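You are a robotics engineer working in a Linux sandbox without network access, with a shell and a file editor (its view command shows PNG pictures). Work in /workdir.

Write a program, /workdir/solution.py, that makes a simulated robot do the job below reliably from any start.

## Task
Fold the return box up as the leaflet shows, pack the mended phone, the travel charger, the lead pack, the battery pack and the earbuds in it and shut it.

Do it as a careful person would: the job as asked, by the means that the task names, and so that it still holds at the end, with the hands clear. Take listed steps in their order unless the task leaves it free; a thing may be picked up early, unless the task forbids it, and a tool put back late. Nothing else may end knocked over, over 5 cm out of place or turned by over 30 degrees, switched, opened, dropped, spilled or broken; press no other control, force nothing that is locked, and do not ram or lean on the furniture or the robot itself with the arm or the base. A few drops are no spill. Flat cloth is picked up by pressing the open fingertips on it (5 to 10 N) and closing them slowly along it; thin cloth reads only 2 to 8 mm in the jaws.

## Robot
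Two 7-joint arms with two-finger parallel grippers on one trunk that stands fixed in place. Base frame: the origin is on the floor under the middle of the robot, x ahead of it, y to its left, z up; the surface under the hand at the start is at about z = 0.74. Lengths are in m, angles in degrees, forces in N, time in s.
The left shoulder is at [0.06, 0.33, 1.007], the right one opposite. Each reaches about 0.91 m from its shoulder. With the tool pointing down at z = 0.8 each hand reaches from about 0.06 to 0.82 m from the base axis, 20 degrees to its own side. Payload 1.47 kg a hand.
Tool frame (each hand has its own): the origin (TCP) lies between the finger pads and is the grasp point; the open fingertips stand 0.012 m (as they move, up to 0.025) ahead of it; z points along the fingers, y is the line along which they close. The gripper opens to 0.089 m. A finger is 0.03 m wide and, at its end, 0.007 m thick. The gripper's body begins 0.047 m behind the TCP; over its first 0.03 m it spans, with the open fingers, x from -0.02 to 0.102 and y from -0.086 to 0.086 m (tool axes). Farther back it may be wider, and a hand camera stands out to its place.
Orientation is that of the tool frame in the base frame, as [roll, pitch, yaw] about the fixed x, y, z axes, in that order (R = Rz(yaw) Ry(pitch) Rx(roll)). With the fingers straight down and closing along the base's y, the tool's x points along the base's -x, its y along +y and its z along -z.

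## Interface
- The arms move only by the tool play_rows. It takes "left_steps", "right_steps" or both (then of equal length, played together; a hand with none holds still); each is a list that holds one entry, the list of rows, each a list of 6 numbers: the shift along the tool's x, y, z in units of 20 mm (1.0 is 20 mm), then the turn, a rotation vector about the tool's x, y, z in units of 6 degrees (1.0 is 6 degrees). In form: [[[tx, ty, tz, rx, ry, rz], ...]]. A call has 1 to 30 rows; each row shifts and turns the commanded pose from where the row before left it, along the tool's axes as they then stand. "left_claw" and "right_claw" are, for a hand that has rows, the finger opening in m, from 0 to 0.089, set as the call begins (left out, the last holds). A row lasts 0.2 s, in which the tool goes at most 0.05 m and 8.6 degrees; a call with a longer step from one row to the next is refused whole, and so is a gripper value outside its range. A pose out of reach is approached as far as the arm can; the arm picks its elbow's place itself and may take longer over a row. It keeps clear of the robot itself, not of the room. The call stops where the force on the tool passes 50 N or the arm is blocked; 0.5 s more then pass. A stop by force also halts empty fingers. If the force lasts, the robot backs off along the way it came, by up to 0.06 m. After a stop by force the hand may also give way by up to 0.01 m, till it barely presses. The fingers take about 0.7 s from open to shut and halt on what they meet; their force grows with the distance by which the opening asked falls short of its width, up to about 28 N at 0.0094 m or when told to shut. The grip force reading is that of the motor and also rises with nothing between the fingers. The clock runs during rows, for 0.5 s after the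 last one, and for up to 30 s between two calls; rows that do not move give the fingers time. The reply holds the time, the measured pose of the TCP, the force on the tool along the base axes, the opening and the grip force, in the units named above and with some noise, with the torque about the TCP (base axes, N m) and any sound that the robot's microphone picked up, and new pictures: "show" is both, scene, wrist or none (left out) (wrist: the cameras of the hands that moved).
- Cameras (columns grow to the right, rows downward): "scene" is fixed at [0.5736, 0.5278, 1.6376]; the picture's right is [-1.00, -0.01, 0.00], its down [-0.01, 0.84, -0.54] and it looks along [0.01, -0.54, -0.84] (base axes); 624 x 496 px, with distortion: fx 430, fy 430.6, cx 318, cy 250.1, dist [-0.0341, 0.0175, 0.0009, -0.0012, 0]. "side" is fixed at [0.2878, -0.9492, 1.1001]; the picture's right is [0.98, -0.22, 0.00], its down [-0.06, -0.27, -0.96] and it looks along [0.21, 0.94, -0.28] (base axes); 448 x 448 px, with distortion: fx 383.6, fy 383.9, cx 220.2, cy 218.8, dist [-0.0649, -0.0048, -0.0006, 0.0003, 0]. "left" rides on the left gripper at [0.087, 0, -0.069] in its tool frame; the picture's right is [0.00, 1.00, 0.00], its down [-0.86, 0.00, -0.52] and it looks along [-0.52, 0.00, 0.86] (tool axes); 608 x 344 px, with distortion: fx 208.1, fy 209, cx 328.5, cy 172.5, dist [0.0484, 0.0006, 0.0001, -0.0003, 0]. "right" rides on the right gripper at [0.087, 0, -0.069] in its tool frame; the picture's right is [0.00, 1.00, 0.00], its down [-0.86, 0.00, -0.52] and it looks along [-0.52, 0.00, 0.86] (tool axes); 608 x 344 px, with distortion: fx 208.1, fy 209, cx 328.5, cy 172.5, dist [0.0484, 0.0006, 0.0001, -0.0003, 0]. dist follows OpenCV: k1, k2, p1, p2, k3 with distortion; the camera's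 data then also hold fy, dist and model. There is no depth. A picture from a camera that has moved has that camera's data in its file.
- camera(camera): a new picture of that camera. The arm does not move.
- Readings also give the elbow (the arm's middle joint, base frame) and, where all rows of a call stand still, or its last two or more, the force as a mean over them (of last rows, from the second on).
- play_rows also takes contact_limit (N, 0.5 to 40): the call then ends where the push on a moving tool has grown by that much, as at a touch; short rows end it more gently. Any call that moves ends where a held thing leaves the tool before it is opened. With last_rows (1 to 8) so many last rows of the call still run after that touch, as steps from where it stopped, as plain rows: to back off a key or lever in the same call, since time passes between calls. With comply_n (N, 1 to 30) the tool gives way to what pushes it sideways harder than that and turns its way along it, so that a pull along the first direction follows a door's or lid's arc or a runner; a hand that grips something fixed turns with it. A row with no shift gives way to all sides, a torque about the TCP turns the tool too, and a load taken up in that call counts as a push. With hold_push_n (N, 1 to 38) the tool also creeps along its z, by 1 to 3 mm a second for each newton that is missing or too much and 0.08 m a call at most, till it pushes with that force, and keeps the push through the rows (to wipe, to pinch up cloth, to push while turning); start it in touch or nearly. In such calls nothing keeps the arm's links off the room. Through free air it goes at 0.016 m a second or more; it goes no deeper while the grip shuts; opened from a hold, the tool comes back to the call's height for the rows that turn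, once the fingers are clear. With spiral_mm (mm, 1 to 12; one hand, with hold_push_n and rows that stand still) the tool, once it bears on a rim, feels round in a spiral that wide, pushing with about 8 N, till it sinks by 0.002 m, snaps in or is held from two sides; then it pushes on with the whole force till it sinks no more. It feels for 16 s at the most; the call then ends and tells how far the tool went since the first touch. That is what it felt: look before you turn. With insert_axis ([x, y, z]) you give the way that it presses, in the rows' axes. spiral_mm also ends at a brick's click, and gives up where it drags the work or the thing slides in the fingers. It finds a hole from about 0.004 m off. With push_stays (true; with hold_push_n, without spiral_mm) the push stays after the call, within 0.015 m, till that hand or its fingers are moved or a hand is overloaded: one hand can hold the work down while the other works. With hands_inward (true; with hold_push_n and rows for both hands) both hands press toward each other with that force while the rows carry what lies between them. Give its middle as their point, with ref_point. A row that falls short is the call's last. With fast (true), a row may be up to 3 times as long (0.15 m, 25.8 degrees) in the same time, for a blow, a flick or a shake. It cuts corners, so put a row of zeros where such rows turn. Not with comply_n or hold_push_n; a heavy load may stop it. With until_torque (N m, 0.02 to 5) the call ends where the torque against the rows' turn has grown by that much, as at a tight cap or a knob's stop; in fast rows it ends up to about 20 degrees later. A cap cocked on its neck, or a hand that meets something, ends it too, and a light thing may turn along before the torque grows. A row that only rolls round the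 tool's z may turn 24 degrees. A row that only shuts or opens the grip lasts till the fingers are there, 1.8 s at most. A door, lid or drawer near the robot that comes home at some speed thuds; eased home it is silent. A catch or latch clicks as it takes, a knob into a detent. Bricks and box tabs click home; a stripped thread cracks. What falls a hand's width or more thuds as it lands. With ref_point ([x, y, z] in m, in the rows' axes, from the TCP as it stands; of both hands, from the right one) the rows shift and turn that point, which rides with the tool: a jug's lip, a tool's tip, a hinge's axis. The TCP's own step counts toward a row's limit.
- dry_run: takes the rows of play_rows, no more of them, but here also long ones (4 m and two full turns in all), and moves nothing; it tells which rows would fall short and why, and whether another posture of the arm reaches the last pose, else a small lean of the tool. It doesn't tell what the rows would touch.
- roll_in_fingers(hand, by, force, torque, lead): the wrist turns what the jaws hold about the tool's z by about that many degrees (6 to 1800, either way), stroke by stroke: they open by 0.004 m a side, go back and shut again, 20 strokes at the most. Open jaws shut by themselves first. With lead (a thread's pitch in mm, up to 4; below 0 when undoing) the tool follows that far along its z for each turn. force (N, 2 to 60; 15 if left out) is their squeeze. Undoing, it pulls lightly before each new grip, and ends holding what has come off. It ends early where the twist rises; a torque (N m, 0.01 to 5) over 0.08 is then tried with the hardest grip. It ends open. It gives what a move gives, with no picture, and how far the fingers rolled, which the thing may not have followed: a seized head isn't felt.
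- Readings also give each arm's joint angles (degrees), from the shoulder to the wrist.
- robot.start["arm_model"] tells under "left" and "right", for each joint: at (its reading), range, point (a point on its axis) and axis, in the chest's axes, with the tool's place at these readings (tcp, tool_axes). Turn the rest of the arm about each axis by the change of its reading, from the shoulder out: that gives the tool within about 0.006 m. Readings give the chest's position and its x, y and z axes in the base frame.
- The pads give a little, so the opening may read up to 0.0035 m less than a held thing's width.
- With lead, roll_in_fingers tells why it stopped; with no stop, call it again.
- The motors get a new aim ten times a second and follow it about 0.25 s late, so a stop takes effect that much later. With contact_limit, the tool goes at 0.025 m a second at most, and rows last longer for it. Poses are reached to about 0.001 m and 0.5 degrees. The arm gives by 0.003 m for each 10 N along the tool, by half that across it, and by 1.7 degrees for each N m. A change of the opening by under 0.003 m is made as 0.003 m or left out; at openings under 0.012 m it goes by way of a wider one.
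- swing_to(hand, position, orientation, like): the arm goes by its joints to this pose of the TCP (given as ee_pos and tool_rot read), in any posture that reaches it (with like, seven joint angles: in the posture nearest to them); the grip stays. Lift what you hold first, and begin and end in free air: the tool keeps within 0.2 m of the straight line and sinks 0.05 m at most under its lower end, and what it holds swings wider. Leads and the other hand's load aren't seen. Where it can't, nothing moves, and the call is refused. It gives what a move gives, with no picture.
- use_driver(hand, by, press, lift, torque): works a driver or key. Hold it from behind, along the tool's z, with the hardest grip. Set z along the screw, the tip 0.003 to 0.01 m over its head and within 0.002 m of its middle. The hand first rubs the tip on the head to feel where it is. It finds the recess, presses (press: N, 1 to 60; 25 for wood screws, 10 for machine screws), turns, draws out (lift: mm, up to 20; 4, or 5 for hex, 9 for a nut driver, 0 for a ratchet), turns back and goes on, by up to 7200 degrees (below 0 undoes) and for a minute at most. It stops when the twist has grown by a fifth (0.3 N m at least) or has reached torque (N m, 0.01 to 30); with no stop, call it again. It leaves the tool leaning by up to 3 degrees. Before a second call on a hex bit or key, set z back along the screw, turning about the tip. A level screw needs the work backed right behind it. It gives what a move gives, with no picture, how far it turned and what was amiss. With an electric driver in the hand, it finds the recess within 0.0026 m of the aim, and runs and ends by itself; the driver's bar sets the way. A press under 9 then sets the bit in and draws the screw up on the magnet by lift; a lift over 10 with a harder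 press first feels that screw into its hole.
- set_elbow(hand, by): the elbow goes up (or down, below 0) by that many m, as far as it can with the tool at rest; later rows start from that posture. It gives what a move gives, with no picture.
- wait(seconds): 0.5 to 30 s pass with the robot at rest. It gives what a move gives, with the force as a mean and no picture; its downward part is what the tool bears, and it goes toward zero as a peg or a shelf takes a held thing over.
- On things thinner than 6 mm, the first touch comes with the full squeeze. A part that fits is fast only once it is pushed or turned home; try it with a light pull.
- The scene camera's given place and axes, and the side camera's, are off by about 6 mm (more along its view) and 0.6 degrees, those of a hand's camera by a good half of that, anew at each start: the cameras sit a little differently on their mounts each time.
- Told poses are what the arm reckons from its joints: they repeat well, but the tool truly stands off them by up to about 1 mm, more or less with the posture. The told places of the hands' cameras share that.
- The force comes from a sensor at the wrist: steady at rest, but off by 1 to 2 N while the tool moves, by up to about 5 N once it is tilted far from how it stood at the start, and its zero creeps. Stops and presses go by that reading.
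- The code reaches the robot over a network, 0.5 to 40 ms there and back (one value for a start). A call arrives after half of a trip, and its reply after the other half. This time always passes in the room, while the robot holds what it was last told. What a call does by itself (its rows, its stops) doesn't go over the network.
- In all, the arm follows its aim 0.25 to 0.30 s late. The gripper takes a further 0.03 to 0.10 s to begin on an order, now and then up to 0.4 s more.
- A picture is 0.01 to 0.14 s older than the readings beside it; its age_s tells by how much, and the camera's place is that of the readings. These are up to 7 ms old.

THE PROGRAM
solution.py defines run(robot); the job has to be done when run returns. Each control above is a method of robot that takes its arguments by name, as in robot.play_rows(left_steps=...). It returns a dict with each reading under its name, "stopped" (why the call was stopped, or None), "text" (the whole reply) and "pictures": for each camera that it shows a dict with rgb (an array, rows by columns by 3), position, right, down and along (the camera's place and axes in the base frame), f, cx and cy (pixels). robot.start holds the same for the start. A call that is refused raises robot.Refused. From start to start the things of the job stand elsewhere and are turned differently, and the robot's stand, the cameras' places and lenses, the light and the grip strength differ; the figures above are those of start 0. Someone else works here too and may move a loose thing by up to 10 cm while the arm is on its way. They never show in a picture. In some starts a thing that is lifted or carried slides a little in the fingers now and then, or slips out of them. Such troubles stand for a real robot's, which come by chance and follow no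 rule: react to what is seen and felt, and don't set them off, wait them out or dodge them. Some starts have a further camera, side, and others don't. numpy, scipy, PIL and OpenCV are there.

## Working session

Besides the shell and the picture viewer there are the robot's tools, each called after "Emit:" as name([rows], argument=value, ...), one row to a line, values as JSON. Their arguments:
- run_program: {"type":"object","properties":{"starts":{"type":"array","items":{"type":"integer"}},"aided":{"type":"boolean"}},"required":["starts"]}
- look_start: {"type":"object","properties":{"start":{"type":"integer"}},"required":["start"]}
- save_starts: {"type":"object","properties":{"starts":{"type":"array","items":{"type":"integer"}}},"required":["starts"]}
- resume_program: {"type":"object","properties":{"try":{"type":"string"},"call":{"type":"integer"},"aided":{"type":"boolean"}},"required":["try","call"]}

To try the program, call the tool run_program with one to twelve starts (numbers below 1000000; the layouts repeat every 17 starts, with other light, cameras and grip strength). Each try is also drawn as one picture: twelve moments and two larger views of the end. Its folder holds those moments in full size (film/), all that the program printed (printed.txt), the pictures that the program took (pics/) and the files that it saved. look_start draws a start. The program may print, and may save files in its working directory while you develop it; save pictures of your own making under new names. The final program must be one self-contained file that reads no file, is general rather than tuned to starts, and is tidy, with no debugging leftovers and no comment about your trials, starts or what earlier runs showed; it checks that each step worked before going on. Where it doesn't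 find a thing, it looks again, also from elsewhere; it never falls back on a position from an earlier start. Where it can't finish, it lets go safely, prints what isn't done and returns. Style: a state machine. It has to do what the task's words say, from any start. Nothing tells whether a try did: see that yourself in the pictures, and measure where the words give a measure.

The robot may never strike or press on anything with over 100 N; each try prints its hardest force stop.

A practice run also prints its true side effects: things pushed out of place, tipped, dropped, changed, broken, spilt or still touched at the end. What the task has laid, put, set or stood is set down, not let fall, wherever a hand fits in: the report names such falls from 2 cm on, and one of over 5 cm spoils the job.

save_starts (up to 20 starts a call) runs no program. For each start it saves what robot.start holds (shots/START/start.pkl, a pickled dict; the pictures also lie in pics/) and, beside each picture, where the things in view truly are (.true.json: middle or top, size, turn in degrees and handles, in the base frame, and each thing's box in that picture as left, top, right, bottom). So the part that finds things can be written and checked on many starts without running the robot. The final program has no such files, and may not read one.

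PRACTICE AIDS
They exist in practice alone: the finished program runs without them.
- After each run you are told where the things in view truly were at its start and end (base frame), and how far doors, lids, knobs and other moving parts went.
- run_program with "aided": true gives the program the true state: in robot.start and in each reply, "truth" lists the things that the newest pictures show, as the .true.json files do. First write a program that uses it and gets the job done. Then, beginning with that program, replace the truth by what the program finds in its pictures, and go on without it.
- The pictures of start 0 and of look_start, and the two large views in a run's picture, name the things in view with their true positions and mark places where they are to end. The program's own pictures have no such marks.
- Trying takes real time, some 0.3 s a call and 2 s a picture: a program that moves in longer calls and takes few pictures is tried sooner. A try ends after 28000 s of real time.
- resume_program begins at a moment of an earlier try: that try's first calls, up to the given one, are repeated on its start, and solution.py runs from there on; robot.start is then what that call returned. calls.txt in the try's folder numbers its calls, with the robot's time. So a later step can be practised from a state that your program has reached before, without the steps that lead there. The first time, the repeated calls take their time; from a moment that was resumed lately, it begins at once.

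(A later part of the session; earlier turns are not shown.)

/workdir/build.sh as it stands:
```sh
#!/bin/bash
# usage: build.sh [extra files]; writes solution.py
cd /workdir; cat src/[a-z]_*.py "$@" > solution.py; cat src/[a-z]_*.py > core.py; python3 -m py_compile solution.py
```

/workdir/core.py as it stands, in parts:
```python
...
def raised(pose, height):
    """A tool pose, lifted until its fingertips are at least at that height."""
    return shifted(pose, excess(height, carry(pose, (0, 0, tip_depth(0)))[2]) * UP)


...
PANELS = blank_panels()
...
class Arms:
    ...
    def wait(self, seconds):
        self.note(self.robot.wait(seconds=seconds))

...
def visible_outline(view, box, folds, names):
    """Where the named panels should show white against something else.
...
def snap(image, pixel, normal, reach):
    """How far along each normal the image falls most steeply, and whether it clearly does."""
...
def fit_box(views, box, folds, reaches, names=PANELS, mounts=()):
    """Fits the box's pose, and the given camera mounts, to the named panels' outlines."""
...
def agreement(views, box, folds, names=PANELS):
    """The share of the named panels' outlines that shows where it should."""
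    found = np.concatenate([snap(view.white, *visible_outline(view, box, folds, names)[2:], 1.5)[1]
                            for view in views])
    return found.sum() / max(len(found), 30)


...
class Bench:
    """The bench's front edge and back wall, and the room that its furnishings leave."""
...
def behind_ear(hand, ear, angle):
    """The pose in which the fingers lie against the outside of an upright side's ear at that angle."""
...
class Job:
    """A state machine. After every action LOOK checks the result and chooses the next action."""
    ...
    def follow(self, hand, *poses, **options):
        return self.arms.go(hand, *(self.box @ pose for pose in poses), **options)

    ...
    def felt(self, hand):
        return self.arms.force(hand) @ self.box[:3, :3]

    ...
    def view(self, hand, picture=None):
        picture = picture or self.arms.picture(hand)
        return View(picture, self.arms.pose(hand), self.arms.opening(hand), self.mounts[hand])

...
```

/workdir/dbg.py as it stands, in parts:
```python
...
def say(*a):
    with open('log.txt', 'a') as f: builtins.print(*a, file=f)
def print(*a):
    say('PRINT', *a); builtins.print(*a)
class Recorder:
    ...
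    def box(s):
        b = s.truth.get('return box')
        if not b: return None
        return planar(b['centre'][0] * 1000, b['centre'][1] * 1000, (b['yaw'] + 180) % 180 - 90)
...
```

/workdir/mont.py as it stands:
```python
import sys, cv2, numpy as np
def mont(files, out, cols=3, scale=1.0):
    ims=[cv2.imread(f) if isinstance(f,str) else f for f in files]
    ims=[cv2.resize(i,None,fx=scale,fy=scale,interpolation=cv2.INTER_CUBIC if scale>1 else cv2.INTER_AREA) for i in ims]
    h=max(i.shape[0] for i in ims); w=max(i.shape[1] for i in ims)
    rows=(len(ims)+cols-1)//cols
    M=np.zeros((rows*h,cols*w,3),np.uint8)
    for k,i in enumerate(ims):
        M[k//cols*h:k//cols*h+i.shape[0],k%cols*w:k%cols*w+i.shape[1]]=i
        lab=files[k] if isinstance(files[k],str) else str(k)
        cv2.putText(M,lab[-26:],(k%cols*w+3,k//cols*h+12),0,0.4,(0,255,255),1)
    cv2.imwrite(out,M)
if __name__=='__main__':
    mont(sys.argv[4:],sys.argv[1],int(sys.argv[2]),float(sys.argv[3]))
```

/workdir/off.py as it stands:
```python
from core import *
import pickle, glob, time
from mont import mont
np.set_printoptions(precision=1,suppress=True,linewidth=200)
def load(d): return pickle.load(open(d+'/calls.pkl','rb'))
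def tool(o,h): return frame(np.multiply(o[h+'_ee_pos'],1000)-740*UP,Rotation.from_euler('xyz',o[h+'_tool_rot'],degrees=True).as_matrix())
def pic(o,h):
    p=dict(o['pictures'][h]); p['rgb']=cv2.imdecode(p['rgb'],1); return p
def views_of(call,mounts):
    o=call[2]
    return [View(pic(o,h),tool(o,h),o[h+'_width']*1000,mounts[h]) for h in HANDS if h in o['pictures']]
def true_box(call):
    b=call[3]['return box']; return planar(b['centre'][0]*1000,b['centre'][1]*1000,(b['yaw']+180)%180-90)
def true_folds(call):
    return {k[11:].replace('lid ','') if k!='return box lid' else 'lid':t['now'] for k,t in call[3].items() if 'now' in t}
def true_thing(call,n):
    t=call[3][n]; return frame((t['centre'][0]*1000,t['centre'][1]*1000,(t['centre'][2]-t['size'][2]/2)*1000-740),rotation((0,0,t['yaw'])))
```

Emit:
run_program(starts=[102,103], aided=true)

```text
start 102: the program ran to its end; ended at 191 s after 118 calls; force stops 0; side effects: none; picture: runs/039_start102/film.png
truly, at the start (base frame, m): return box middle [0.567, 0.0, 0.741], turned -59.0 degrees; mended phone middle [0.384, 0.333, 0.748], turned 27.0 degrees; return box inside top [0.569, 0.001, 0.743], turned -59.0 degrees; travel charger middle [0.543, 0.266, 0.751], turned -50.0 degrees; lead pack middle [0.384, -0.193, 0.75], turned -8.0 degrees; battery pack middle [0.475, -0.32, 0.748], turned 21.0 degrees; earbuds middle [0.554, -0.256, 0.751], turned -55.0 degrees; return box leaflet middle [0.737, -0.355, 0.873], turned -90.0 degrees; return box left side middle [0.497, 0.116, 0.741], turned to 0.0 degrees (shut 90.0, open 0.0); return box left front ear middle [0.423, 0.07, 0.741], turned to -0.0 degrees (shut 90.0, open 0.0); return box right front ear middle [0.563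, -0.16, 0.741], turned to -0.0 degrees (shut 90.0, open 0.0); return box left back ear middle [0.57, 0.16, 0.741], turned to 0.0 degrees (shut 90.0, open 0.0); return box right side middle [0.638, -0.115, 0.741], turned to 0.0 degrees (shut 90.0, open 0.0); return box left lid wing middle [0.646, 0.194, 0.741], turned to 0.0 degrees (shut 90.0, open 0.0); return box front wall middle [0.495, -0.044, 0.741], turned to -0.0 degrees (shut 90.0, open 0.0); return box wall top middle [0.472, -0.058, 0.741], turned to -0.0 degrees (shut 90.0, open 0.0)
truly, at the end (base frame, m): return box middle [0.446, 0.101, 0.741], turned -73.0 degrees; mended phone middle [0.384, 0.333, 0.748], turned 27.0 degrees; return box inside top [0.448, 0.102, 0.743], turned -73.0 degrees; travel charger middle [0.523, 0.288, 0.751], turned -36.0 degrees; lead pack middle [0.384, -0.193, 0.75], turned -8.0 degrees; battery pack middle [0.475, -0.32, 0.748], turned 21.0 degrees; earbuds middle [0.554, -0.256, 0.751], turned -55.0 degrees; return box left side middle [0.413, 0.208, 0.765], turned to 89.9 degrees (shut 90.0, open 0.0); return box left back ear middle [0.484, 0.246, 0.765], turned to -36.3 degrees (shut 90.0, open 0.0); return box left front ear middle [0.33, 0.2, 0.765], turned to -36.2 degrees (shut 90.0, open 0.0); shallow cell frame middle [0.403, 0.475, 0.746], turned -90.0 degrees; return box left lid wing middle [0.57, 0.27, 0.742], turned to 0.2 degrees (shut 90.0, open 0.0); power bank lid middle [0.49, 0.475, 0.751], turned -90.0 degrees; power bank sleeve middle [0.58, 0.475, 0.781], turned -90.0 degrees; return box back wall middle [0.527, 0.126, 0.742], turned to 0.0 degrees (shut 90.0, open 0.0); return box front wall middle [0.364, 0.076, 0.742], turned to 0.1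 degrees (shut 90.0, open 0.0)
truly, parts that move: return box left side turns from 90 (shut) to 0 (open) degrees: 0 at the start, 0 to 157.5 on the way, 89.9 at the end; return box left front ear turns from 90 (shut) to 0 (open) degrees: -0 at the start, -68 to -0 on the way, -36.2 at the end; return box right front ear turns from 90 (shut) to 0 (open) degrees: -0 at the start, -63.5 to 91.9 on the way, 51.4 at the end; return box left back ear turns from 90 (shut) to 0 (open) degrees: 0 at the start, -68 to 0.1 on the way, -36.3 at the end; return box right side turns from 90 (shut) to 0 (open) degrees: 0 at the start, 0 to 156.1 on the way, 91.5 at the end; return box left lid wing turns from 90 (shut) to 0 (open) degrees: 0 at the start, 0 to 0.2 on the way, 0.2 at the end; return box front wall turns from 90 (shut) to 0 (open) degrees: -0 at the start, -0.6 to 0.1 on the way, 0.1 at the end; return box wall top turns from 90 (shut) to 0 (open) degrees: -0 at the start, -0 to 1.3 on the way, 1.2 at the end
SIDE (left side): the box is not where it was
SIDE (right side): the box is not where it was
SIDE (right side): the box is not where it was
SIDE (right side): the box is not where it was
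Not done: right side, front wall, left wing, right wing, flap, raising the lid, packing, shutting the lid

start 103: the program ran to its end; ended at 216 s after 126 calls; force stops 0; side effects: none; picture: runs/039_start103/film.png
truly, at the start (base frame, m): return box middle [0.47, -0.106, 0.741], turned -88.0 degrees; mended phone middle [0.393, 0.131, 0.748], turned 157.0 degrees; return box inside top [0.472, -0.106, 0.743], turned -88.0 degrees; travel charger middle [0.648, 0.107, 0.751], turned -15.0 degrees; lead pack middle [0.411, -0.424, 0.75], turned -148.0 degrees; battery pack middle [0.552, -0.388, 0.748], turned 17.0 degrees; earbuds middle [0.472, -0.337, 0.751], turned 130.0 degrees; return box right side middle [0.474, -0.241, 0.741], turned to 0.0 degrees (shut 90.0, open 0.0); return box right front ear middle [0.387, -0.244, 0.741], turned to -0.0 degrees (shut 90.0, open 0.0); return box right back ear middle [0.559, -0.239, 0.741], turned to 0.0 degrees (shut 90.0, open 0.0); return box left front ear middle [0.379, 0.026, 0.741], turned to -0.0 degrees (shut 90.0, open 0.0); return box right lid wing middle [0.642, -0.225, 0.741], turned to 0.0 degrees (shut 90.0, open 0.0); return box leaflet middle [0.704, -0.502, 0.873], turned -89.0 degrees; return box left side middle [0.466, 0.029, 0.741], turned to 0.0 degrees (shut 90.0, open 0.0); return box front wall middle [0.385, -0.109, 0.741], turned to -0.0 degrees (shut 90.0, open 0.0); return box back wall middle [0.555, -0.104, 0.741], turned to -0.0 degrees (shut 90.0, open 0.0)
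truly, at the end (base frame, m): return box middle [0.473, -0.078, 0.742], turned -99.0 degrees; mended phone middle [0.393, 0.131, 0.748], turned 157.0 degrees; return box inside top [0.474, -0.078, 0.743], turned -99.0 degrees; travel charger middle [0.648, 0.107, 0.751], turned -15.0 degrees; lead pack middle [0.411, -0.424, 0.75], turned -148.0 degrees; battery pack middle [0.552, -0.388, 0.748], turned 17.0 degrees; earbuds middle [0.482, -0.391, 0.751], turned 136.0 degrees; shallow cell frame middle [0.403, 0.325, 0.746], turned -90.0 degrees; power bank lid middle [0.49, 0.325, 0.751], turned -90.0 degrees; return box right side middle [0.456, -0.187, 0.765], turned to 92.2 degrees (shut 90.0, open 0.0); return box right front ear middle [0.386, -0.152, 0.764], turned to 55.2 degrees (shut 90.0, open 0.0); power bank sleeve middle [0.58, 0.325, 0.781], turned -90.0 degrees; return box right back ear middle [0.539, -0.189, 0.765], turned to 22.9 degrees (shut 90.0, open 0.0); blue contact plate middle [0.4, 0.475, 0.752], turned -90.0 degrees; red contact plate middle [0.488, 0.475, 0.756], turned -90.0 degrees; plate rest middle [0.488, 0.475, 0.745], turned -90.0 degrees
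truly, parts that move: return box right side turns from 90 (shut) to 0 (open) degrees: 0 at the start, 0 to 157.2 on the way, 92.2 at the end; return box right front ear turns from 90 (shut) to 0 (open) degrees: -0 at the start, -67 to 98.4 on the way, 55.2 at the end; return box right back ear turns from 90 (shut) to 0 (open) degrees: 0 at the start, -66.9 to 52 on the way, 22.9 at the end; return box left front ear turns from 90 (shut) to 0 (open) degrees: -0 at the start, -68 to 133 on the way, 75.2 at the end; return box right lid wing turns from 90 (shut) to 0 (open) degrees: 0 at the start, 0 to 0.1 on the way, 0.1 at the end; return box left side turns from 90 (shut) to 0 (open) degrees: 0 at the start, 0 to 157.5 on the way, 80.6 at the end; return box front wall turns from 90 (shut) to 0 (open) degrees: -0 at the start, -0.1 to 0.1 on the way, 0 at the end; return box back wall turns from 90 (shut) to 0 (open) degrees: -0 at the start, -0 to 0.2 on the way, 0 at the end
PARK (right side): the fingers met something on the way down to the earbuds
SIDE (right side): the box is not where it was
SIDE (right side): the box is not where it was
SIDE (right side): the box is not where it was
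Not done: right side, front wall, left wing, right wing, flap, raising the lid, packing, shutting the lid
```

```bash
cd /workdir; cut -c1-200 runs/039_start102/log.txt | grep -v '^#.*\(survey\|wide_views\|overview\|engage\|bench_level\|transfer\|approach\|set_down\)' | sed 's/\[\[.*//'
```

```text
  things {'mend': '1,1', 'trav': '2,1', 'earb': '1,1', 'lead': '1,0', 'batt': '1,0'}
  locate left side err [1.3 0.4 0.3] {} 
  things {'mend': '3,0', 'trav': '2,1', 'earb': '1,3', 'lead': '1,0', 'batt': '1,0'}
STATE SIDE left side call 21 25s [567.9   1.   31.3]   
#22 29s hold:1300 L(-15,179,29.4) F(1,-0,-0) R(20,-63,5.6) F(0,-0,0) |  B(567,0,31)
#23 31s hold:1302 R(23,-62,2.4) F(-4,-1,28) |  B(569,1,31)
  track left side err [-0.7 -1.3  0.4] {} 
#32 41s bend:1345 L(-15,167,25.0) F(1,11,2) | LS32 B(569,1,32)
#33 42s bend:1347 L(-15,179,2.5) F(0,0,0) | LS10 B(569,1,32)
#34 45s bend:1349 L(-14,133,37.4) F(1,3,-1) | LS83 B(570,0,32)
#35 47s bend:1357 L(-14,95,21.4) F(-3,16,16) | LS149 LFE-33 LBE-33 B(570,0,32)
#36 54s bend:1359 L(-14,92,16.9) F(1,6,5) R(23,-62,2.5) F(-3,-3,27) | LS158 LFE-68 LBE-68 B(570,0,32)
#37 56s bend:1360 L(-15,147,75.0) F(0,0,-0) | LS92 LFE-36 LBE-36 B(570,0,32)
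PRINT SIDE (left side): the box is not where it was
#40 57s recover:1152 L(-15,147,169.5) F(0,0,-0) | LS92 B(570,0,32)
#41 59s recover:1152 R(17,-59,148.5) F(-0,-0,-0) | LS92 LFE-36 LBE-36 B(569,0,32)
  locate left side err [ 0.8  0.  -0.4] {'left front ear': (117, -36), 'left back ear': (60, -36)} 
  things {'mend': '3,1', 'trav': '2,2', 'earb': '2,3', 'lead': '1,0', 'batt': '1,0'}
STATE SLIDE right side call 45 64s [569.7   0.4  31.6] -> [453.  60.  16.] 
#46 66s slide:1455 L(-0,111,77.2) F(1,0,-0) w30.0 | LS92 LFE-36 LBE-36 B(569,0,32)
#47 68s slide:1456 R(-303,-166,218.5) F(-0,-0,0) | LS92 LFE-36 LBE-36 B(569,0,32)
#48 70s slide:1457 L(1,111,17.1) F(0,0,-0) w30.0 | LS92 LFE-36 LBE-36 B(569,0,32)
#49 71s slide:1458 L(1,111,17.3) F(0,1,-0) w2.9 | LS90 LFE-36 LBE-36 B(570,1,32)
#50 74s slide:1462 L(-39,220,18.0) F(1,-0,-0) w2.9 | LS90 LFE-36 LBE-36 B(452,60,16)
#51 76s slide:1464 L(0,111,17.8) F(0,0,-0) w30.0 | LS90 LFE-36 LBE-36 B(452,60,16)
  locate right side err [0.4 0.2 0.3] {'left front ear': (117, -36), 'left back ear': (60, -36)} 
  things {'mend': '2,0', 'trav': '0,1', 'earb': '1,0', 'lead': '0,0', 'batt': '1,0'}
STATE SIDE right side call 55 79s [452.3  60.3  16.3]   
#56 84s hold:1300 L(19,62,4.9) F(-0,0,-1) R(-15,-180,29.9) F(0,-0,0) | LS90 LFE-36 LBE-36 B(452,60,16)
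#57 86s hold:1302 L(20,61,2.6) F(-5,6,28) | LS90 LFE-36 LBE-36 B(453,60,16)
  track right side err [0.  1.9 0.3] {'left front ear': (117, -36), 'left back ear': (60, -36)} 
#66 96s bend:1345 R(-16,-167,24.8) F(-1,-13,4) | LS90 LFE-36 LBE-36 RS32 B(453,60,16)
#67 97s bend:1347 R(-16,-179,1.9) F(0,-0,0) | LS90 LFE-36 LBE-36 RS11 B(453,60,16)
#68 100s bend:1349 R(-15,-134,37.9) F(1,-2,-1) | LS90 LFE-36 LBE-36 RS84 B(453,60,16)
#69 102s bend:1357 R(-15,-96,22.1) F(-7,-11,16) | LS90 LFE-36 RFE-30 LBE-36 RS148 RBE-30 B(453,60,16)
#70 109s bend:1359 L(20,60,2.7) F(-2,6,28) R(-15,-93,17.9) F(-1,-6,5) | LS90 LFE-36 RFE-64 LBE-36 RS156 RBE-64 B(453,60,16)
#71 110s bend:1360 R(-16,-147,74.9) F(0,-0,-0) | LS90 LFE-36 RFE-33 LBE-36 RS91 RBE-33 B(453,60,16)
  track right side err [1.8 2.2 0.1] {'left front ear': (117, -36), 'right front ear': (0, -33), 'left back ear': (60, -36), 'right back ear': (0, -33)} 
#74 112s fold_side:1379 R(-17,-147,75.1) F(0,-0,0) | LS90 LFE-36 RFE-33 LBE-36 RS91 RBE-33 B(453,60,16)
#75 116s fold_side:1380 R(-42,-76,10.1) F(-1,-0,-0) | LS90 LFE-36 RFE91 LBE-36 RS89 WT1 B(471,87,22)
#76 120s fold_side:1382 L(25,62,2.9) F(6,10,28) R(-42,-75,10.5) F(-0,-1,0) | LS90 LFE-36 RFE92 LBE-36 RS89 WT1 B(471,86,22)
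#77 122s fold_side:1383 R(-68,-74,75.7) F(0,0,0) | LS90 LFE-36 RFE52 LBE-36 RS90 WT1 B(471,86,22)
#78 122s fold_side:1379 R(-68,-74,75.5) F(0,0,-0) | LS90 LFE-36 RFE52 LBE-36 RS90 WT1 B(471,86,22)
#79 127s fold_side:1380 R(43,-94,9.9) F(9,-16,0) | LS90 LFE-36 LBE-36 RS93 WT1 RBE16 B(438,97,9)
#80 132s fold_side:1382 L(14,63,2.5) F(-7,11,26) R(43,-94,9.9) F(8,-16,0) | LS90 LFE-36 LBE-36 RS93 FW-1 WT1 RBE17 B(437,97,9)
#81 134s fold_side:1383 R(72,-74,74.5) F(0,-0,0) | LS90 LFE-36 LBE-36 RS92 WT1 RBE4 B(448,104,17)
  locate right side err [ 0.  -0.5  0.4] {'left front ear': (117, -36), 'left back ear': (60, -36)} 
  things {'mend': '2,0', 'trav': '0,5', 'earb': '1,0', 'lead': '1,0', 'batt': '1,0'}
STATE SIDE right side call 85 141s [445.2 101.5  17.4]   
#86 146s hold:1300 L(20,61,4.4) F(1,0,-0) R(-15,-180,29.4) F(0,-0,0) | LS90 LFE-36 RFE51 LBE-36 RS92 WT1 RBE4 B(445,102,17)
#87 148s hold:1302 L(21,60,2.8) F(-2,4,29) | LS90 LFE-36 RFE51 LBE-36 RS92 WT1 RBE4 B(446,101,17)
PRINT SIDE (right side): the box is not where it was
#90 150s recover:1152 R(-16,-180,170.4) F(1,-0,0) | LS90 LFE-36 LBE-36 WT1 B(446,101,17)
#91 152s recover:1152 L(18,61,156.8) F(1,0,-0) | LS90 LFE-36 RFE51 LBE-36 RS92 WT1 RBE4 B(445,102,17)
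  locate right side err [ 0.4 -0.2  0.3] {'left front ear': (117, -36), 'left back ear': (60, -36)} 
  things {'mend': '1,1', 'trav': '0,2', 'earb': '1,0', 'lead': '0,0', 'batt': '1,0'}
STATE SIDE right side call 95 156s [445.5 101.9  17.3]   
#96 161s hold:1300 L(21,62,5.1) F(0,0,0) R(-14,-179,30.2) F(0,-0,0) | LS90 LFE-36 RFE51 LBE-36 RS92 WT1 RBE4 B(445,102,17)
#97 163s hold:1302 L(21,62,2.7) F(-2,4,27) | LS90 LFE-36 RFE51 LBE-36 RS92 WT1 RBE4 B(445,101,17)
PRINT SIDE (right side): the box is not where it was
#100 165s recover:1152 R(-15,-179,170.7) F(0,-0,0) | LS90 LFE-36 LBE-36 WT1 B(445,101,17)
#101 167s recover:1152 L(18,63,158.9) F(0,0,-0) | LS90 LFE-36 RFE51 LBE-36 RS92 WT1 RBE4 B(445,101,17)
  locate right side err [0.9 0.8 0.2] {'left front ear': (117, -36), 'left back ear': (60, -36)} 
  things {'mend': '1,1', 'trav': '0,2', 'earb': '1,0', 'lead': '0,0', 'batt': '2,0'}
STATE SIDE right side call 105 171s [445.6 102.   17.2]   
#106 176s hold:1300 L(20,62,4.2) F(1,0,0) R(-14,-180,29.5) F(0,-0,0) | LS90 LFE-36 RFE51 LBE-36 RS92 WT1 RBE4 B(445,101,17)
#107 178s hold:1302 L(21,62,2.7) F(-4,5,28) | LS90 LFE-36 RFE51 LBE-36 RS92 WT1 RBE4 B(446,101,17)
PRINT SIDE (right side): the box is not where it was
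#110 180s recover:1152 R(-14,-180,170.8) F(0,-0,-0) | LS90 LFE-36 LBE-36 WT1 B(446,101,17)
#111 182s recover:1152 L(18,64,158.1) F(1,0,-0) | LS90 LFE-36 RFE51 LBE-36 RS92 WT1 RBE4 B(446,101,17)
  locate right side err [0.4 0.5 0.2] {'left front ear': (117, -36), 'left back ear': (60, -36)} 
  things {'mend': '1,1', 'trav': '1,2', 'earb': '1,0', 'lead': '0,0', 'batt': '1,0'}
STATE DONE right side call 115 186s [446.2 101.6  17.2]   
PRINT Not done: right side, front wall, left wing, right wing, flap, raising the lid, packing, shutting the lid
#116 188s recover:1152 L(50,121,189.6) F(1,0,0) | LS90 LFE-36 RFE51 LBE-36 RS92 RBE4 B(446,101,17)
#117 189s recover:1152 R(50,-120,189.7) F(0,0,0) | LS90 LFE-36 RFE51 LBE-36 RS92 RBE4 B(446,101,17)
#118 191s finish:1160 L(15,204,221.1) F(1,1,0) R(-165,-369,219.8) F(0,-0,0) | LS90 LFE-36 LBE-36 B(446,101,17)
```

```bash
cd /workdir && cut -c1-200 runs/039_start103/log.txt | grep -v '^#.*\(survey\|wide_views\|overview\|engage\|bench_level\|set_down\|bend\)' | sed 's/\[\[.*//' | head -70
```

```text
  things {'mend': '0,0', 'trav': '2,0', 'earb': '1,0', 'lead': '2,1', 'batt': '3,0'}
  locate left side err [ 0.6 -0.5 -0.3] {} 
  things {'mend': '1,1', 'trav': '2,0', 'earb': '2,0', 'lead': '2,1', 'batt': '3,0'}
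STATE SIDE left side call 21 24s [ 470.6 -106.5    1.7]   
#22 29s hold:1300 L(-14,179,29.8) F(0,-0,0) R(21,-62,5.3) F(1,1,1) |  B(470,-106,2)
#23 31s hold:1302 R(21,-62,4.3) F(-4,-3,27) |  B(471,-106,2)
  track left side err [ 0.4 -0.7  0.1] {} 
  track left side err [0.5 1.1 0.4] {'left front ear': (0, -36), 'left back ear': (0, -36)} 
#40 56s fold_side:1379 L(-14,147,74.5) F(0,0,0) | LFE-36 LS92 LBE-36 B(471,-107,2)
#41 60s fold_side:1380 L(-40,76,9.5) F(-1,-1,1) | RBE1 LFE133 LS90 WT1 B(483,-117,0)
#42 65s fold_side:1382 L(-40,75,9.8) F(-1,-0,0) R(26,-68,4.3) F(4,-10,27) | RBE1 LFE132 LS89 WT1 B(483,-116,0)
#43 66s fold_side:1383 L(-67,75,73.9) F(0,-0,-0) | RBE1 LFE76 LS87 WT1 B(483,-116,0)
#44 67s fold_side:1379 L(-67,74,74.2) F(0,-0,-0) | RBE1 LFE76 LS87 WT1 B(483,-116,0)
#45 73s fold_side:1380 L(39,80,10.1) F(0,-1,-0) | RBE1 LFE76 LS82 WT1 LBE168 B(482,-115,0)
#46 77s fold_side:1382 L(39,80,10.1) F(0,-1,0) R(26,-67,4.4) F(4,-8,28) | RBE1 LFE76 LS82 WT1 LBE167 B(482,-115,0)
#47 79s fold_side:1383 L(74,74,74.7) F(0,-0,0) | RBE1 LFE76 LS81 WT1 LBE97 B(482,-115,0)
  locate left side err [ 0.3 -0.5  0.1] {} 
  things {'mend': '1,1', 'trav': '2,0', 'earb': '2,0', 'lead': '2,1', 'batt': '3,0'}
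STATE PARK right side call 51 85s [ 478.3 -113.5    0.1] -> [ 478.3 -113.5    0.1] 
  plan earbuds 5 right 48 [-140.3   -0.    -0. ] [ 480.  -480.   129.7]
#52 87s approach:1512 L(38,129,189.8) F(1,0,-0) R(49,-110,190.4) F(0,-0,-0) | RBE1 LFE75 LS81 LBE97 B(478,-113,0)
#53 89s approach:1514 L(-79,413,220.8) F(0,0,-0) | RBE1 B(478,-113,0)
#54 94s approach:1515 R(-5,-222,65.2) F(-0,-0,-0) w64.1 | RBE1 WT1 B(478,-113,0)
#56 95s transfer:1532 R(-5,-224,36.9) F(0,-0,0) w64.1 | RBE1 WT1 B(478,-113,0)
#57 97s transfer:1533 R(-4,-224,22.9) F(-1,1,2) w64.3 stopped in row 1 (right hand): the force on the tool changed by as much as was asked; the commanded pose now lies on the row's line, as far  | RBE
PRINT PARK (right side): the fingers met something on the way down to the earbuds
#58 97s recover:1152 L(-78,413,221.0) F(0,0,-0) | RBE1 WT1 B(478,-113,0)
#59 99s recover:1151 R(-5,-224,24.4) F(0,-0,-0) w72.5 | RBE1 WT1 B(478,-113,0)
#60 101s recover:1152 R(-5,-225,175.8) F(-0,-0,-0) w72.5 | RBE1 B(478,-113,0)
  locate right side err [ 0.3 -0.5  0.1] {} 
  things {'mend': '1,1', 'trav': '2,1', 'lead': '2,1', 'batt': '3,0', 'earb': '2,1'}
STATE SIDE right side call 64 106s [ 478.3 -113.5    0.1]   
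#65 111s hold:1300 L(20,63,4.8) F(0,1,-0) R(-15,-180,30.0) F(0,-0,0) | RBE1 LFE75 LS81 WT1 LBE97 B(478,-113,0)
#66 113s hold:1302 L(22,62,2.8) F(-3,6,28) | RBE1 LFE75 LS81 WT1 LBE97 B(479,-115,0)
  track right side err [0.8 0.5 0. ] {} 
  track right side err [ 0.4  0.4 -0.3] {'right front ear': (0, -35), 'right back ear': (0, -35)} 
#82 137s fold_side:1379 R(-15,-148,75.8) F(0,0,-0) | RS92 RFE-35 RBE-35 LFE75 LS81 WT1 LBE97 B(480,-114,0)
#83 141s fold_side:1380 R(-41,-75,10.0) F(-1,0,0) | RS89 RFE97 LFE75 LS81 WT1 LBE97 B(500,-98,5)
#84 146s fold_side:1382 L(27,67,2.8) F(5,9,27) R(-41,-76,10.2) F(-1,-1,0) | RS88 RFE98 LFE75 LS81 WT1 LBE97 B(500,-99,5)
#85 147s fold_side:1383 R(-67,-74,75.4) F(0,-0,-0) | RS88 RFE55 LFE75 LS81 WT1 LBE97 B(500,-99,5)
#86 148s fold_side:1379 R(-67,-74,75.7) F(0,0,-0) | RS88 RFE55 LFE75 LS81 WT1 LBE97 B(500,-99,5)
#87 152s fold_side:1380 R(42,-89,11.0) F(9,-14,-0) | RS93 RBE52 LFE75 LS81 WT1 LBE97 B(469,-72,-8)
#88 157s fold_side:1382 L(17,66,2.6) F(-7,12,26) R(42,-89,11.0) F(8,-14,0) | RS93 RBE52 LFE75 LS81 WT1 LBE97 B(468,-72,-8)
#89 159s fold_side:1383 R(73,-74,74.9) F(0,0,-0) | RS92 RBE23 LFE75 LS81 WT1 LBE97 B(470,-74,-9)
  locate right side err [ 0.6  0.4 -0.5] {} 
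  things {'mend': '1,2', 'trav': '2,2', 'lead': '2,1', 'batt': '3,0', 'earb': '2,1'}
STATE SIDE right side call 93 166s [468.7 -73.7  -8.5]   
#94 171s hold:1300 L(20,61,4.7) F(-0,0,0) R(-15,-180,30.5) F(0,0,0) | RS92 RFE55 RBE23 LFE75 LS81 WT1 LBE97 B(468,-74,-8)
#95 173s hold:1302 L(23,60,2.7) F(-2,3,26) | RS92 RFE55 RBE23 LFE75 LS81 WT1 LBE97 B(469,-75,-9)
PRINT SIDE (right side): the box is not where it was
#98 175s recover:1152 R(-15,-179,170.7) F(0,0,-0) | LFE75 LS81 WT1 LBE97 B(470,-75,-9)
#99 177s recover:1152 L(18,61,151.9) F(-0,0,-0) | RS92 RFE55 RBE23 LFE75 LS81 WT1 LBE97 B(469,-75,-9)
  locate right side err [0.4 0.5 0.4] {} 
  things {'mend': '1,1', 'trav': '1,1', 'lead': '3,1', 'batt': '3,0', 'earb': '2,2'}
STATE SIDE right side call 103 181s [469.5 -74.6  -8.6]   
#104 186s hold:1300 L(20,63,4.3) F(-0,-0,0) R(-13,-179,29.5) F(0,0,0) | RS92 RFE55 RBE23 LFE75 LS81 WT1 LBE97 B(469,-75,-9)
#105 188s hold:1302 L(23,61,2.6) F(-4,4,26) | RS92 RFE55 RBE23 LFE75 LS81 WT1 LBE97 B(471,-76,-9)
PRINT SIDE (right side): the box is not where it was
#108 190s recover:1152 R(-14,-179,170.6) F(0,0,-0) | LFE75 LS81 WT1 LBE97 B(471,-76,-9)
#109 192s recover:1152 L(17,62,152.9) F(-0,0,-0) | RS92 RFE55 RBE23 LFE75 LS81 WT1 LBE97 B(471,-76,-9)
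  locate right side err [0.6 0.2 0.3] {} 
  things {'mend': '1,1', 'trav': '1,1', 'lead': '3,1', 'batt': '3,1', 'earb': '2,2'}
STATE SIDE right side call 113 196s [471.6 -75.8  -8.7]   
#114 201s hold:1300 L(22,62,5.1) F(-0,0,0) R(-15,-180,30.7) F(0,0,0) | RS92 RFE55 RBE23 LFE75 LS81 WT1 LBE97 B(471,-76,-9)
#115 203s hold:1302 L(24,60,2.6) F(-4,4,27) | RS92 RFE55 RBE23 LFE75 LS81 WT1 LBE97 B(473,-78,-9)
PRINT SIDE (right side): the box is not where it was
#118 205s recover:1152 R(-16,-180,170.1) F(0,-0,0) | LFE75 LS81 WT1 LBE97 B(473,-78,-9)
#119 207s recover:1152 L(19,61,153.1) F(-1,0,-0) | RS92 RFE55 RBE23 LFE75 LS81 WT1 LBE97 B(473,-78,-9)
  locate right side err [-0.1  0.5  0.2] {} 
  things {'mend': '1,1', 'trav': '2,1', 'lead': '3,1', 'batt': '3,0', 'earb': '2,2'}
```

```bash
cd /workdir && grep 'fold_side\|bend:' runs/038_start11/log.txt | head -30 | cut -c1-170; ls exp; grep -l -i 'ear' exp/* | head; diff <(sed -n '/^def behind_ear/,/^def astride/p' runs/038_start11/solution.py) <(sed -n '/^def behind_ear/,/^def astride/p' solution.py); grep -n -A32 'def ear' lib.py | head -80
```

```text
#49 59s bend:1306 L(-16,164,26.5) F(1,14,5) | LS34 B(383,6,21)
#50 61s bend:1308 L(-15,179,2.2) F(0,-0,-0) | LS12 B(383,6,21)
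#51 63s bend:1310 L(-16,132,37.6) F(-1,2,-1) | LS82 B(382,5,21)
#52 65s bend:1318 L(-15,93,21.5) F(-1,13,16) | LS149 LBE-31 LFE-31 B(383,5,21)
#53 72s bend:1320 L(-15,90,17.6) F(-0,6,5) R(20,-65,2.5) F(-4,-4,28) | LS156 LBE-63 LFE-63 B(383,5,21)
#54 74s bend:1321 L(-15,147,75.0) F(0,0,-0) | LS91 LBE-33 LFE-33 B(383,5,21)
#57 74s fold_side:1340 L(-18,149,74.9) F(0,0,-0) | LS91 LBE-33 LFE-33 B(383,5,21)
#58 78s fold_side:1341 L(-41,74,10.5) F(-1,-0,0) | LS90 LFE136 RBE1 WT1 B(392,2,21)
#59 83s fold_side:1343 L(-41,75,10.4) F(-0,-0,0) R(23,-67,2.7) F(3,-8,27) | LS89 LFE136 RBE1 WT1 B(392,2,21)
#60 84s fold_side:1344 L(-68,73,75.0) F(0,-0,-0) | LS86 LFE78 RBE1 WT1 B(391,2,21)
#61 85s fold_side:1340 L(-68,74,74.8) F(0,-0,-0) | LS86 LFE78 RBE1 WT1 B(391,2,21)
#62 90s fold_side:1341 L(37,79,10.6) F(1,-0,-0) | LS84 LBE157 LFE78 RBE1 WT1 B(391,3,21)
#63 94s fold_side:1343 L(37,79,10.5) F(0,-0,0) R(23,-66,2.7) F(3,-7,27) | LS83 LBE156 LFE78 RBE1 WT1 B(391,3,21)
#64 96s fold_side:1344 L(72,73,74.9) F(0,0,-1) | LS82 LBE90 LFE78 RBE1 WT1 B(391,3,21)
#79 117s bend:1306 R(-16,-166,25.4) F(-1,-14,4) | LS82 LBE90 RS33 LFE78 RBE1 WT1 B(388,2,20)
#80 119s bend:1308 R(-15,-181,2.3) F(-1,-0,-1) | LS82 LBE90 RS11 LFE78 RBE1 WT1 B(388,2,20)
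#81 122s bend:1310 R(-15,-134,38.5) F(-1,-3,1) | LS82 LBE90 RS82 LFE78 RBE1 WT1 B(388,2,20)
#82 124s bend:1318 R(-15,-95,22.2) F(-7,-10,16) | LS82 LBE90 RFE-28 RS148 LFE78 RBE-28 WT1 B(388,2,20)
#83 130s bend:1320 L(22,61,2.4) F(-2,7,28) R(-15,-92,17.6) F(-2,-5,5) | LS82 LBE90 RFE-65 RS157 LFE78 RBE-65 WT1 B(388,2,20)
#84 132s bend:1321 R(-15,-148,74.8) F(-0,-0,-0) | LS82 LBE90 RFE-34 RS91 LFE78 RBE-34 WT1 B(388,2,20)
#87 133s fold_side:1340 R(-17,-147,74.7) F(-1,-0,-0) | LS82 LBE90 RFE-34 RS91 LFE78 RBE-34 WT1 B(388,2,20)
#88 137s fold_side:1341 R(-40,-76,10.2) F(-1,1,-0) | LS82 LBE90 RFE126 RS88 LFE78 WT1 B(396,13,23)
#89 141s fold_side:1343 L(23,64,2.6) F(6,8,26) R(-40,-77,10.3) F(-1,0,-0) | LS82 LBE90 RFE126 RS88 LFE78 WT1 B(396,12,23)
#90 143s fold_side:1344 R(-67,-74,74.9) F(-1,-0,-0) | LS82 LBE90 RFE72 RS87 LFE78 WT1 B(396,12,23)
#91 144s fold_side:1340 R(-67,-74,74.9) F(-1,0,0) | LS82 LBE90 RFE72 RS87 LFE78 WT1 B(396,12,23)
#92 148s fold_side:1341 R(38,-80,10.1) F(0,1,-0) | LS82 LBE90 RFE72 RS82 LFE78 RBE164 WT1 B(395,11,23)
#93 153s fold_side:1343 L(22,63,2.7) F(4,7,28) R(38,-80,10.0) F(-1,1,0) | LS82 LBE90 RFE72 RS82 LFE78 RBE164 WT1 B(395,11,23)
#94 154s fold_side:1344 R(72,-74,74.1) F(-0,0,-0) | LS82 LBE90 RFE72 RS81 LFE78 RBE95 WT1 B(395,11,23)
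#193 290s bend:1306 L(179,155,20.5) F(-1,13,3) | LS90 LBE90 RS90 LLW32 RBE94 B(400,79,-1)
#194 292s bend:1308 L(179,165,3.1) F(0,0,-0) | LS90 LBE90 RS90 LLW11 RBE94 B(400,79,-1)
e1.py
e10.py
e11.py
e12.py
e13.py
e14.py
e15.py
e16.py
e17.py
e18.py
e19.py
e2.py
e20.py
e3.py
e4.py
e5.py
e6.py
e7.py
e8.py
e9.py
p1.py
prim.py
prim2.py
shut.py
exp/e10.py
exp/e6.py
exp/e8.py
exp/prim.py
exp/prim2.py
```

```bash
cd /workdir && sed -n 38,46p runs/039_start103/calls.txt | cut -c1-150; cat > exp/s1.py <<'EOF'
def _run(robot):
    j = Job(robot); j.arms.wait(0.5); j.box = REC.box()
    hand = 'left'; ear = 'front'
    start = behind_ear(hand, ear, -55)
    j.follow(hand, raised(start, 75), raised(start, 22), pause=2)
    j.follow(hand, start, pause=2)
    for angle in np.linspace(-35, 142, 12):
        j.follow(hand, behind_ear(hand, ear, angle), pause=2)
        say('   angle', round(angle), 'holder', j.felt('right'))
        if -10 < angle < 70: j.view('right')
EOF
./build.sh dbg.py exp/s1.py
```

```text
38 55.5 s camera
39 55.5 s camera
40 56.4 s play_rows
41 60.3 s play_rows
42 64.8 s wait
43 66.4 s play_rows
44 67.1 s play_rows
45 72.6 s play_rows
46 77.1 s wait
```

Emit:
resume_program(try="runs/039_start103", call=40, aided=true)

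```text
start 103: the program ran to its end; ended at 74 s after 20 calls; force stops 0; side effects: px box is still touched; px box left front ear is still touched; picture: runs/040_start103/film.png
truly, at the start (base frame, m): return box middle [0.47, -0.106, 0.741], turned -88.0 degrees; mended phone middle [0.393, 0.131, 0.748], turned 157.0 degrees; return box inside top [0.472, -0.106, 0.743], turned -88.0 degrees; travel charger middle [0.648, 0.107, 0.751], turned -15.0 degrees; lead pack middle [0.411, -0.424, 0.75], turned -148.0 degrees; battery pack middle [0.552, -0.388, 0.748], turned 17.0 degrees; earbuds middle [0.472, -0.337, 0.751], turned 130.0 degrees; return box right side middle [0.474, -0.241, 0.741], turned to 0.0 degrees (shut 90.0, open 0.0); return box right front ear middle [0.387, -0.244, 0.741], turned to -0.0 degrees (shut 90.0, open 0.0); return box right back ear middle [0.559, -0.239, 0.741], turned to 0.0 degrees (shut 90.0, open 0.0); return box left front ear middle [0.379, 0.026, 0.741], turned to -0.0 degrees (shut 90.0, open 0.0); return box right lid wing middle [0.642, -0.225, 0.741], turned to 0.0 degrees (shut 90.0, open 0.0); return box leaflet middle [0.704, -0.502, 0.873], turned -89.0 degrees; return box left side middle [0.466, 0.029, 0.741], turned to 0.0 degrees (shut 90.0, open 0.0); return box front wall middle [0.385, -0.109, 0.741], turned to -0.0 degrees (shut 90.0, open 0.0); return box back wall middle [0.555, -0.104, 0.741], turned to -0.0 degrees (shut 90.0, open 0.0)
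truly, at the end (base frame, m): return box middle [0.482, -0.115, 0.741], turned -89.0 degrees; mended phone middle [0.393, 0.131, 0.748], turned 157.0 degrees; return box inside top [0.484, -0.115, 0.743], turned -89.0 degrees; travel charger middle [0.648, 0.107, 0.751], turned -15.0 degrees; lead pack middle [0.411, -0.424, 0.75], turned -148.0 degrees; battery pack middle [0.552, -0.388, 0.748], turned 17.0 degrees; earbuds middle [0.472, -0.337, 0.751], turned 130.0 degrees; return box left front ear middle [0.442, -0.026, 0.765], turned to 130.5 degrees (shut 90.0, open 0.0); return box left side middle [0.481, -0.003, 0.765], turned to 90.1 degrees (shut 90.0, open 0.0); return box right side middle [0.483, -0.25, 0.742], turned to 0.1 degrees (shut 90.0, open 0.0); return box front wall middle [0.397, -0.115, 0.742], turned to 0.0 degrees (shut 90.0, open 0.0); return box back wall middle [0.567, -0.114, 0.741], turned to 0.1 degrees (shut 90.0, open 0.0); return box right back ear middle [0.568, -0.249, 0.742], turned to 0.7 degrees (shut 90.0, open 0.0); return box wall top middle [0.37, -0.116, 0.742], turned to 1.4 degrees (shut 90.0, open 0.0); return box inner wall middle [0.343, -0.116, 0.742], turned to -0.0 degrees (shut 90.0, open 0.0); return box right front ear middle [0.396, -0.25, 0.742], turned to 0.0 degrees (shut 90.0, open 0.0)
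truly, parts that move: return box right side turns from 90 (shut) to 0 (open) degrees: 0 at the start, 0 to 0.1 on the way, 0.1 at the end; return box right front ear turns from 90 (shut) to 0 (open) degrees: -0 at the start, -0 to -0 on the way, 0 at the end; return box right back ear turns from 90 (shut) to 0 (open) degrees: 0 at the start, 0 to 0.7 on the way, 0.7 at the end; return box left front ear turns from 90 (shut) to 0 (open) degrees: -0 at the start, -68 to 130.5 on the way, 130.5 at the end; return box right lid wing turns from 90 (shut) to 0 (open) degrees: 0 at the start, 0 to 0 on the way, 0 at the end; return box left side turns from 90 (shut) to 0 (open) degrees: 0 at the start, 0 to 157.5 on the way, 90.1 at the end; return box front wall turns from 90 (shut) to 0 (open) degrees: -0 at the start, -1.4 to -0 on the way, 0 at the end; return box back wall turns from 90 (shut) to 0 (open) degrees: -0 at the start, -0 to 0.5 on the way, 0.1 at the end
```

```bash
cd /workdir && cut -c1-170 runs/040_start103/log.txt; ls runs/040_start103/pics runs/040_start103/film; python3 mont.py v/a.png 2 1 $(ls runs/040_start103/pics/*right.png | tail -4)
```

```text
#1 57s _run:1699 L(451,40,74.5) F(0,0,-0) R(494,-168,4.2) F(-3,-4,28) | LS92 LFE-36 LBE-36 B(471,-107,2)
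#2 59s _run:1702 L(404,43,21.8) F(0,0,0) | LS92 LFE-36 LBE-36 B(471,-107,2)
#3 60s _run:1703 L(404,43,10.7) F(0,0,0) | LS92 LFE-36 LBE-36 B(471,-107,2)
#4 61s _run:1705 L(392,40,11.2) F(0,-0,0) | LS92 LFE-36 LBE-36 B(471,-107,2)
   angle -35 holder [-3.  -3.8 28.1]
#5 62s _run:1705 L(381,33,10.7) F(1,0,-0) | LS92 LFE-22 B(471,-107,2)
   angle -19 holder [-3.1 -3.9 28.2]
#6 64s _run:1705 L(374,22,10.8) F(0,0,0) | LS93 LFE-5 B(471,-107,2)
   angle -3 holder [-2.7 -3.8 27.7]
#8 65s _run:1705 L(370,13,11.4) F(0,0,0) | LS94 LFE8 B(471,-107,2)
   angle 13 holder [-2.9 -3.8 28. ]
#10 66s _run:1705 L(367,2,10.3) F(0,0,-0) | LS94 LFE23 B(471,-107,2)
   angle 29 holder [-2.7 -3.6 27.8]
#12 67s _run:1705 L(369,-7,10.6) F(-1,6,2) | LS93 LFE36 B(471,-107,2)
   angle 45 holder [-2.7 -3.8 27.8]
#14 68s _run:1705 L(373,-15,9.9) F(-7,13,6) | LS94 LFE46 FW-1 WT1 B(472,-108,2)
   angle 62 holder [-0.5 -5.1 26.6]
#16 70s _run:1705 L(381,-24,10.5) F(-14,19,11) | LS93 RBE1 LFE55 FW-1 WT2 B(476,-112,2)
   angle 78 holder [  2.5 -11.   28.1]
#17 71s _run:1705 L(400,-34,10.4) F(-0,0,-0) | LS91 RBE1 LFE78 WT1 B(482,-115,1)
   angle 94 holder [ 5.5 -9.2 26.4]
#18 72s _run:1705 L(409,-37,10.8) F(-1,0,0) | LS91 RBE1 LFE90 WT1 B(482,-115,1)
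   angle 110 holder [ 5.4 -9.2 26.5]
#19 73s _run:1705 L(418,-37,10.8) F(-1,-0,-0) | LS91 RBE1 LFE110 WT1 B(482,-115,1)
   angle 126 holder [ 5.3 -9.  26.5]
#20 74s _run:1705 L(428,-34,11.1) F(-1,-0,0) | LS90 RBE1 LFE130 WT1 B(482,-115,1)
   angle 142 holder [ 5.2 -8.8 26.5]
runs/040_start103/film:
00_0s.png
01_7s.png
02_12s.png
03_21s.png
04_29s.png
05_34s.png
06_47s.png
07_54s.png
08_59s.png
09_65s.png
10_71s.png
11_74s.png

runs/040_start103/pics:
057_right.json
057_right.png
060_right.json
060_right.png
062_right.json
062_right.png
064_right.json
064_right.png
066_right.json
066_right.png
```

View /workdir/v/a.png

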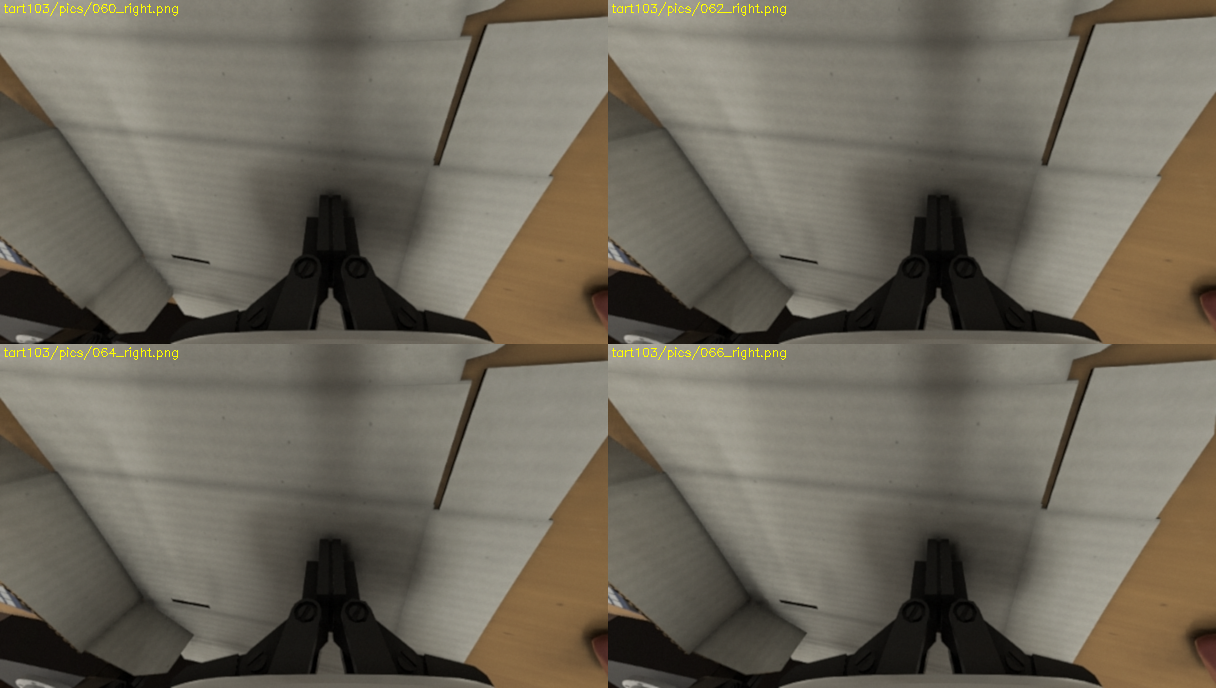

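```bash
cd /workdir && cat >> off.py <<'EOF'
def job_at(d,call):
    J=pickle.load(open(d+'/jobs.pkl','rb')); k=max(k for k in J if k<=call); j=pickle.loads(J[k][1])
    bn=Bench.__new__(Bench); bn.__dict__=j['bench']; j['bench']=bn; return j
def rgb_of(v): return np.clip(v.colour*np.array([150,115,75]),0,255).astype(np.uint8)[...,::-1].copy()
def draw(v,box,f,k=1.5,names=PANELS):
    im=cv2.resize(rgb_of(v),None,fx=k,fy=k,interpolation=cv2.INTER_CUBIC)
    idx,flat,px,nm=visible_outline(v,box,f,names); off,found=snap(v.white,px,nm,1.5)
    for p,ok in zip(px,found): cv2.circle(im,tuple(np.round(p*k+(k-1)/2).astype(int)),2,(0,200,0) if ok else (0,0,255),-1)
    return im
EOF
cat > t11.py <<'EOF'
from off import *
ims=[]
for d,a in (('runs/039_start102',38),('runs/039_start102',88),('runs/039_start103',96)):
    c=load(d); j=job_at(d,a); V=views_of(c[a],j['mounts'])+views_of(c[a+1],j['mounts']); tb=true_box(c[a]); f=true_folds(c[a])
    print(agreement(V,tb,f),agreement(V,fit_box(V,tb,f,(4,2)),f), agreement(V,fit_box(V,tb,j['folds'],(4,2)),j['folds']))
    ims+=[draw(v,fit_box(V,tb,f,(4,2)),f,1.25) for v in V]
mont(ims,'v/a.png',2)
EOF
python3 t11.py
```

```text
0.4968944099378882 0.689873417721519 0.30303030303030304
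0.3220338983050847 0.47619047619047616 0.47619047619047616
0.5538461538461539 0.7076923076923077 0.41025641025641024
```

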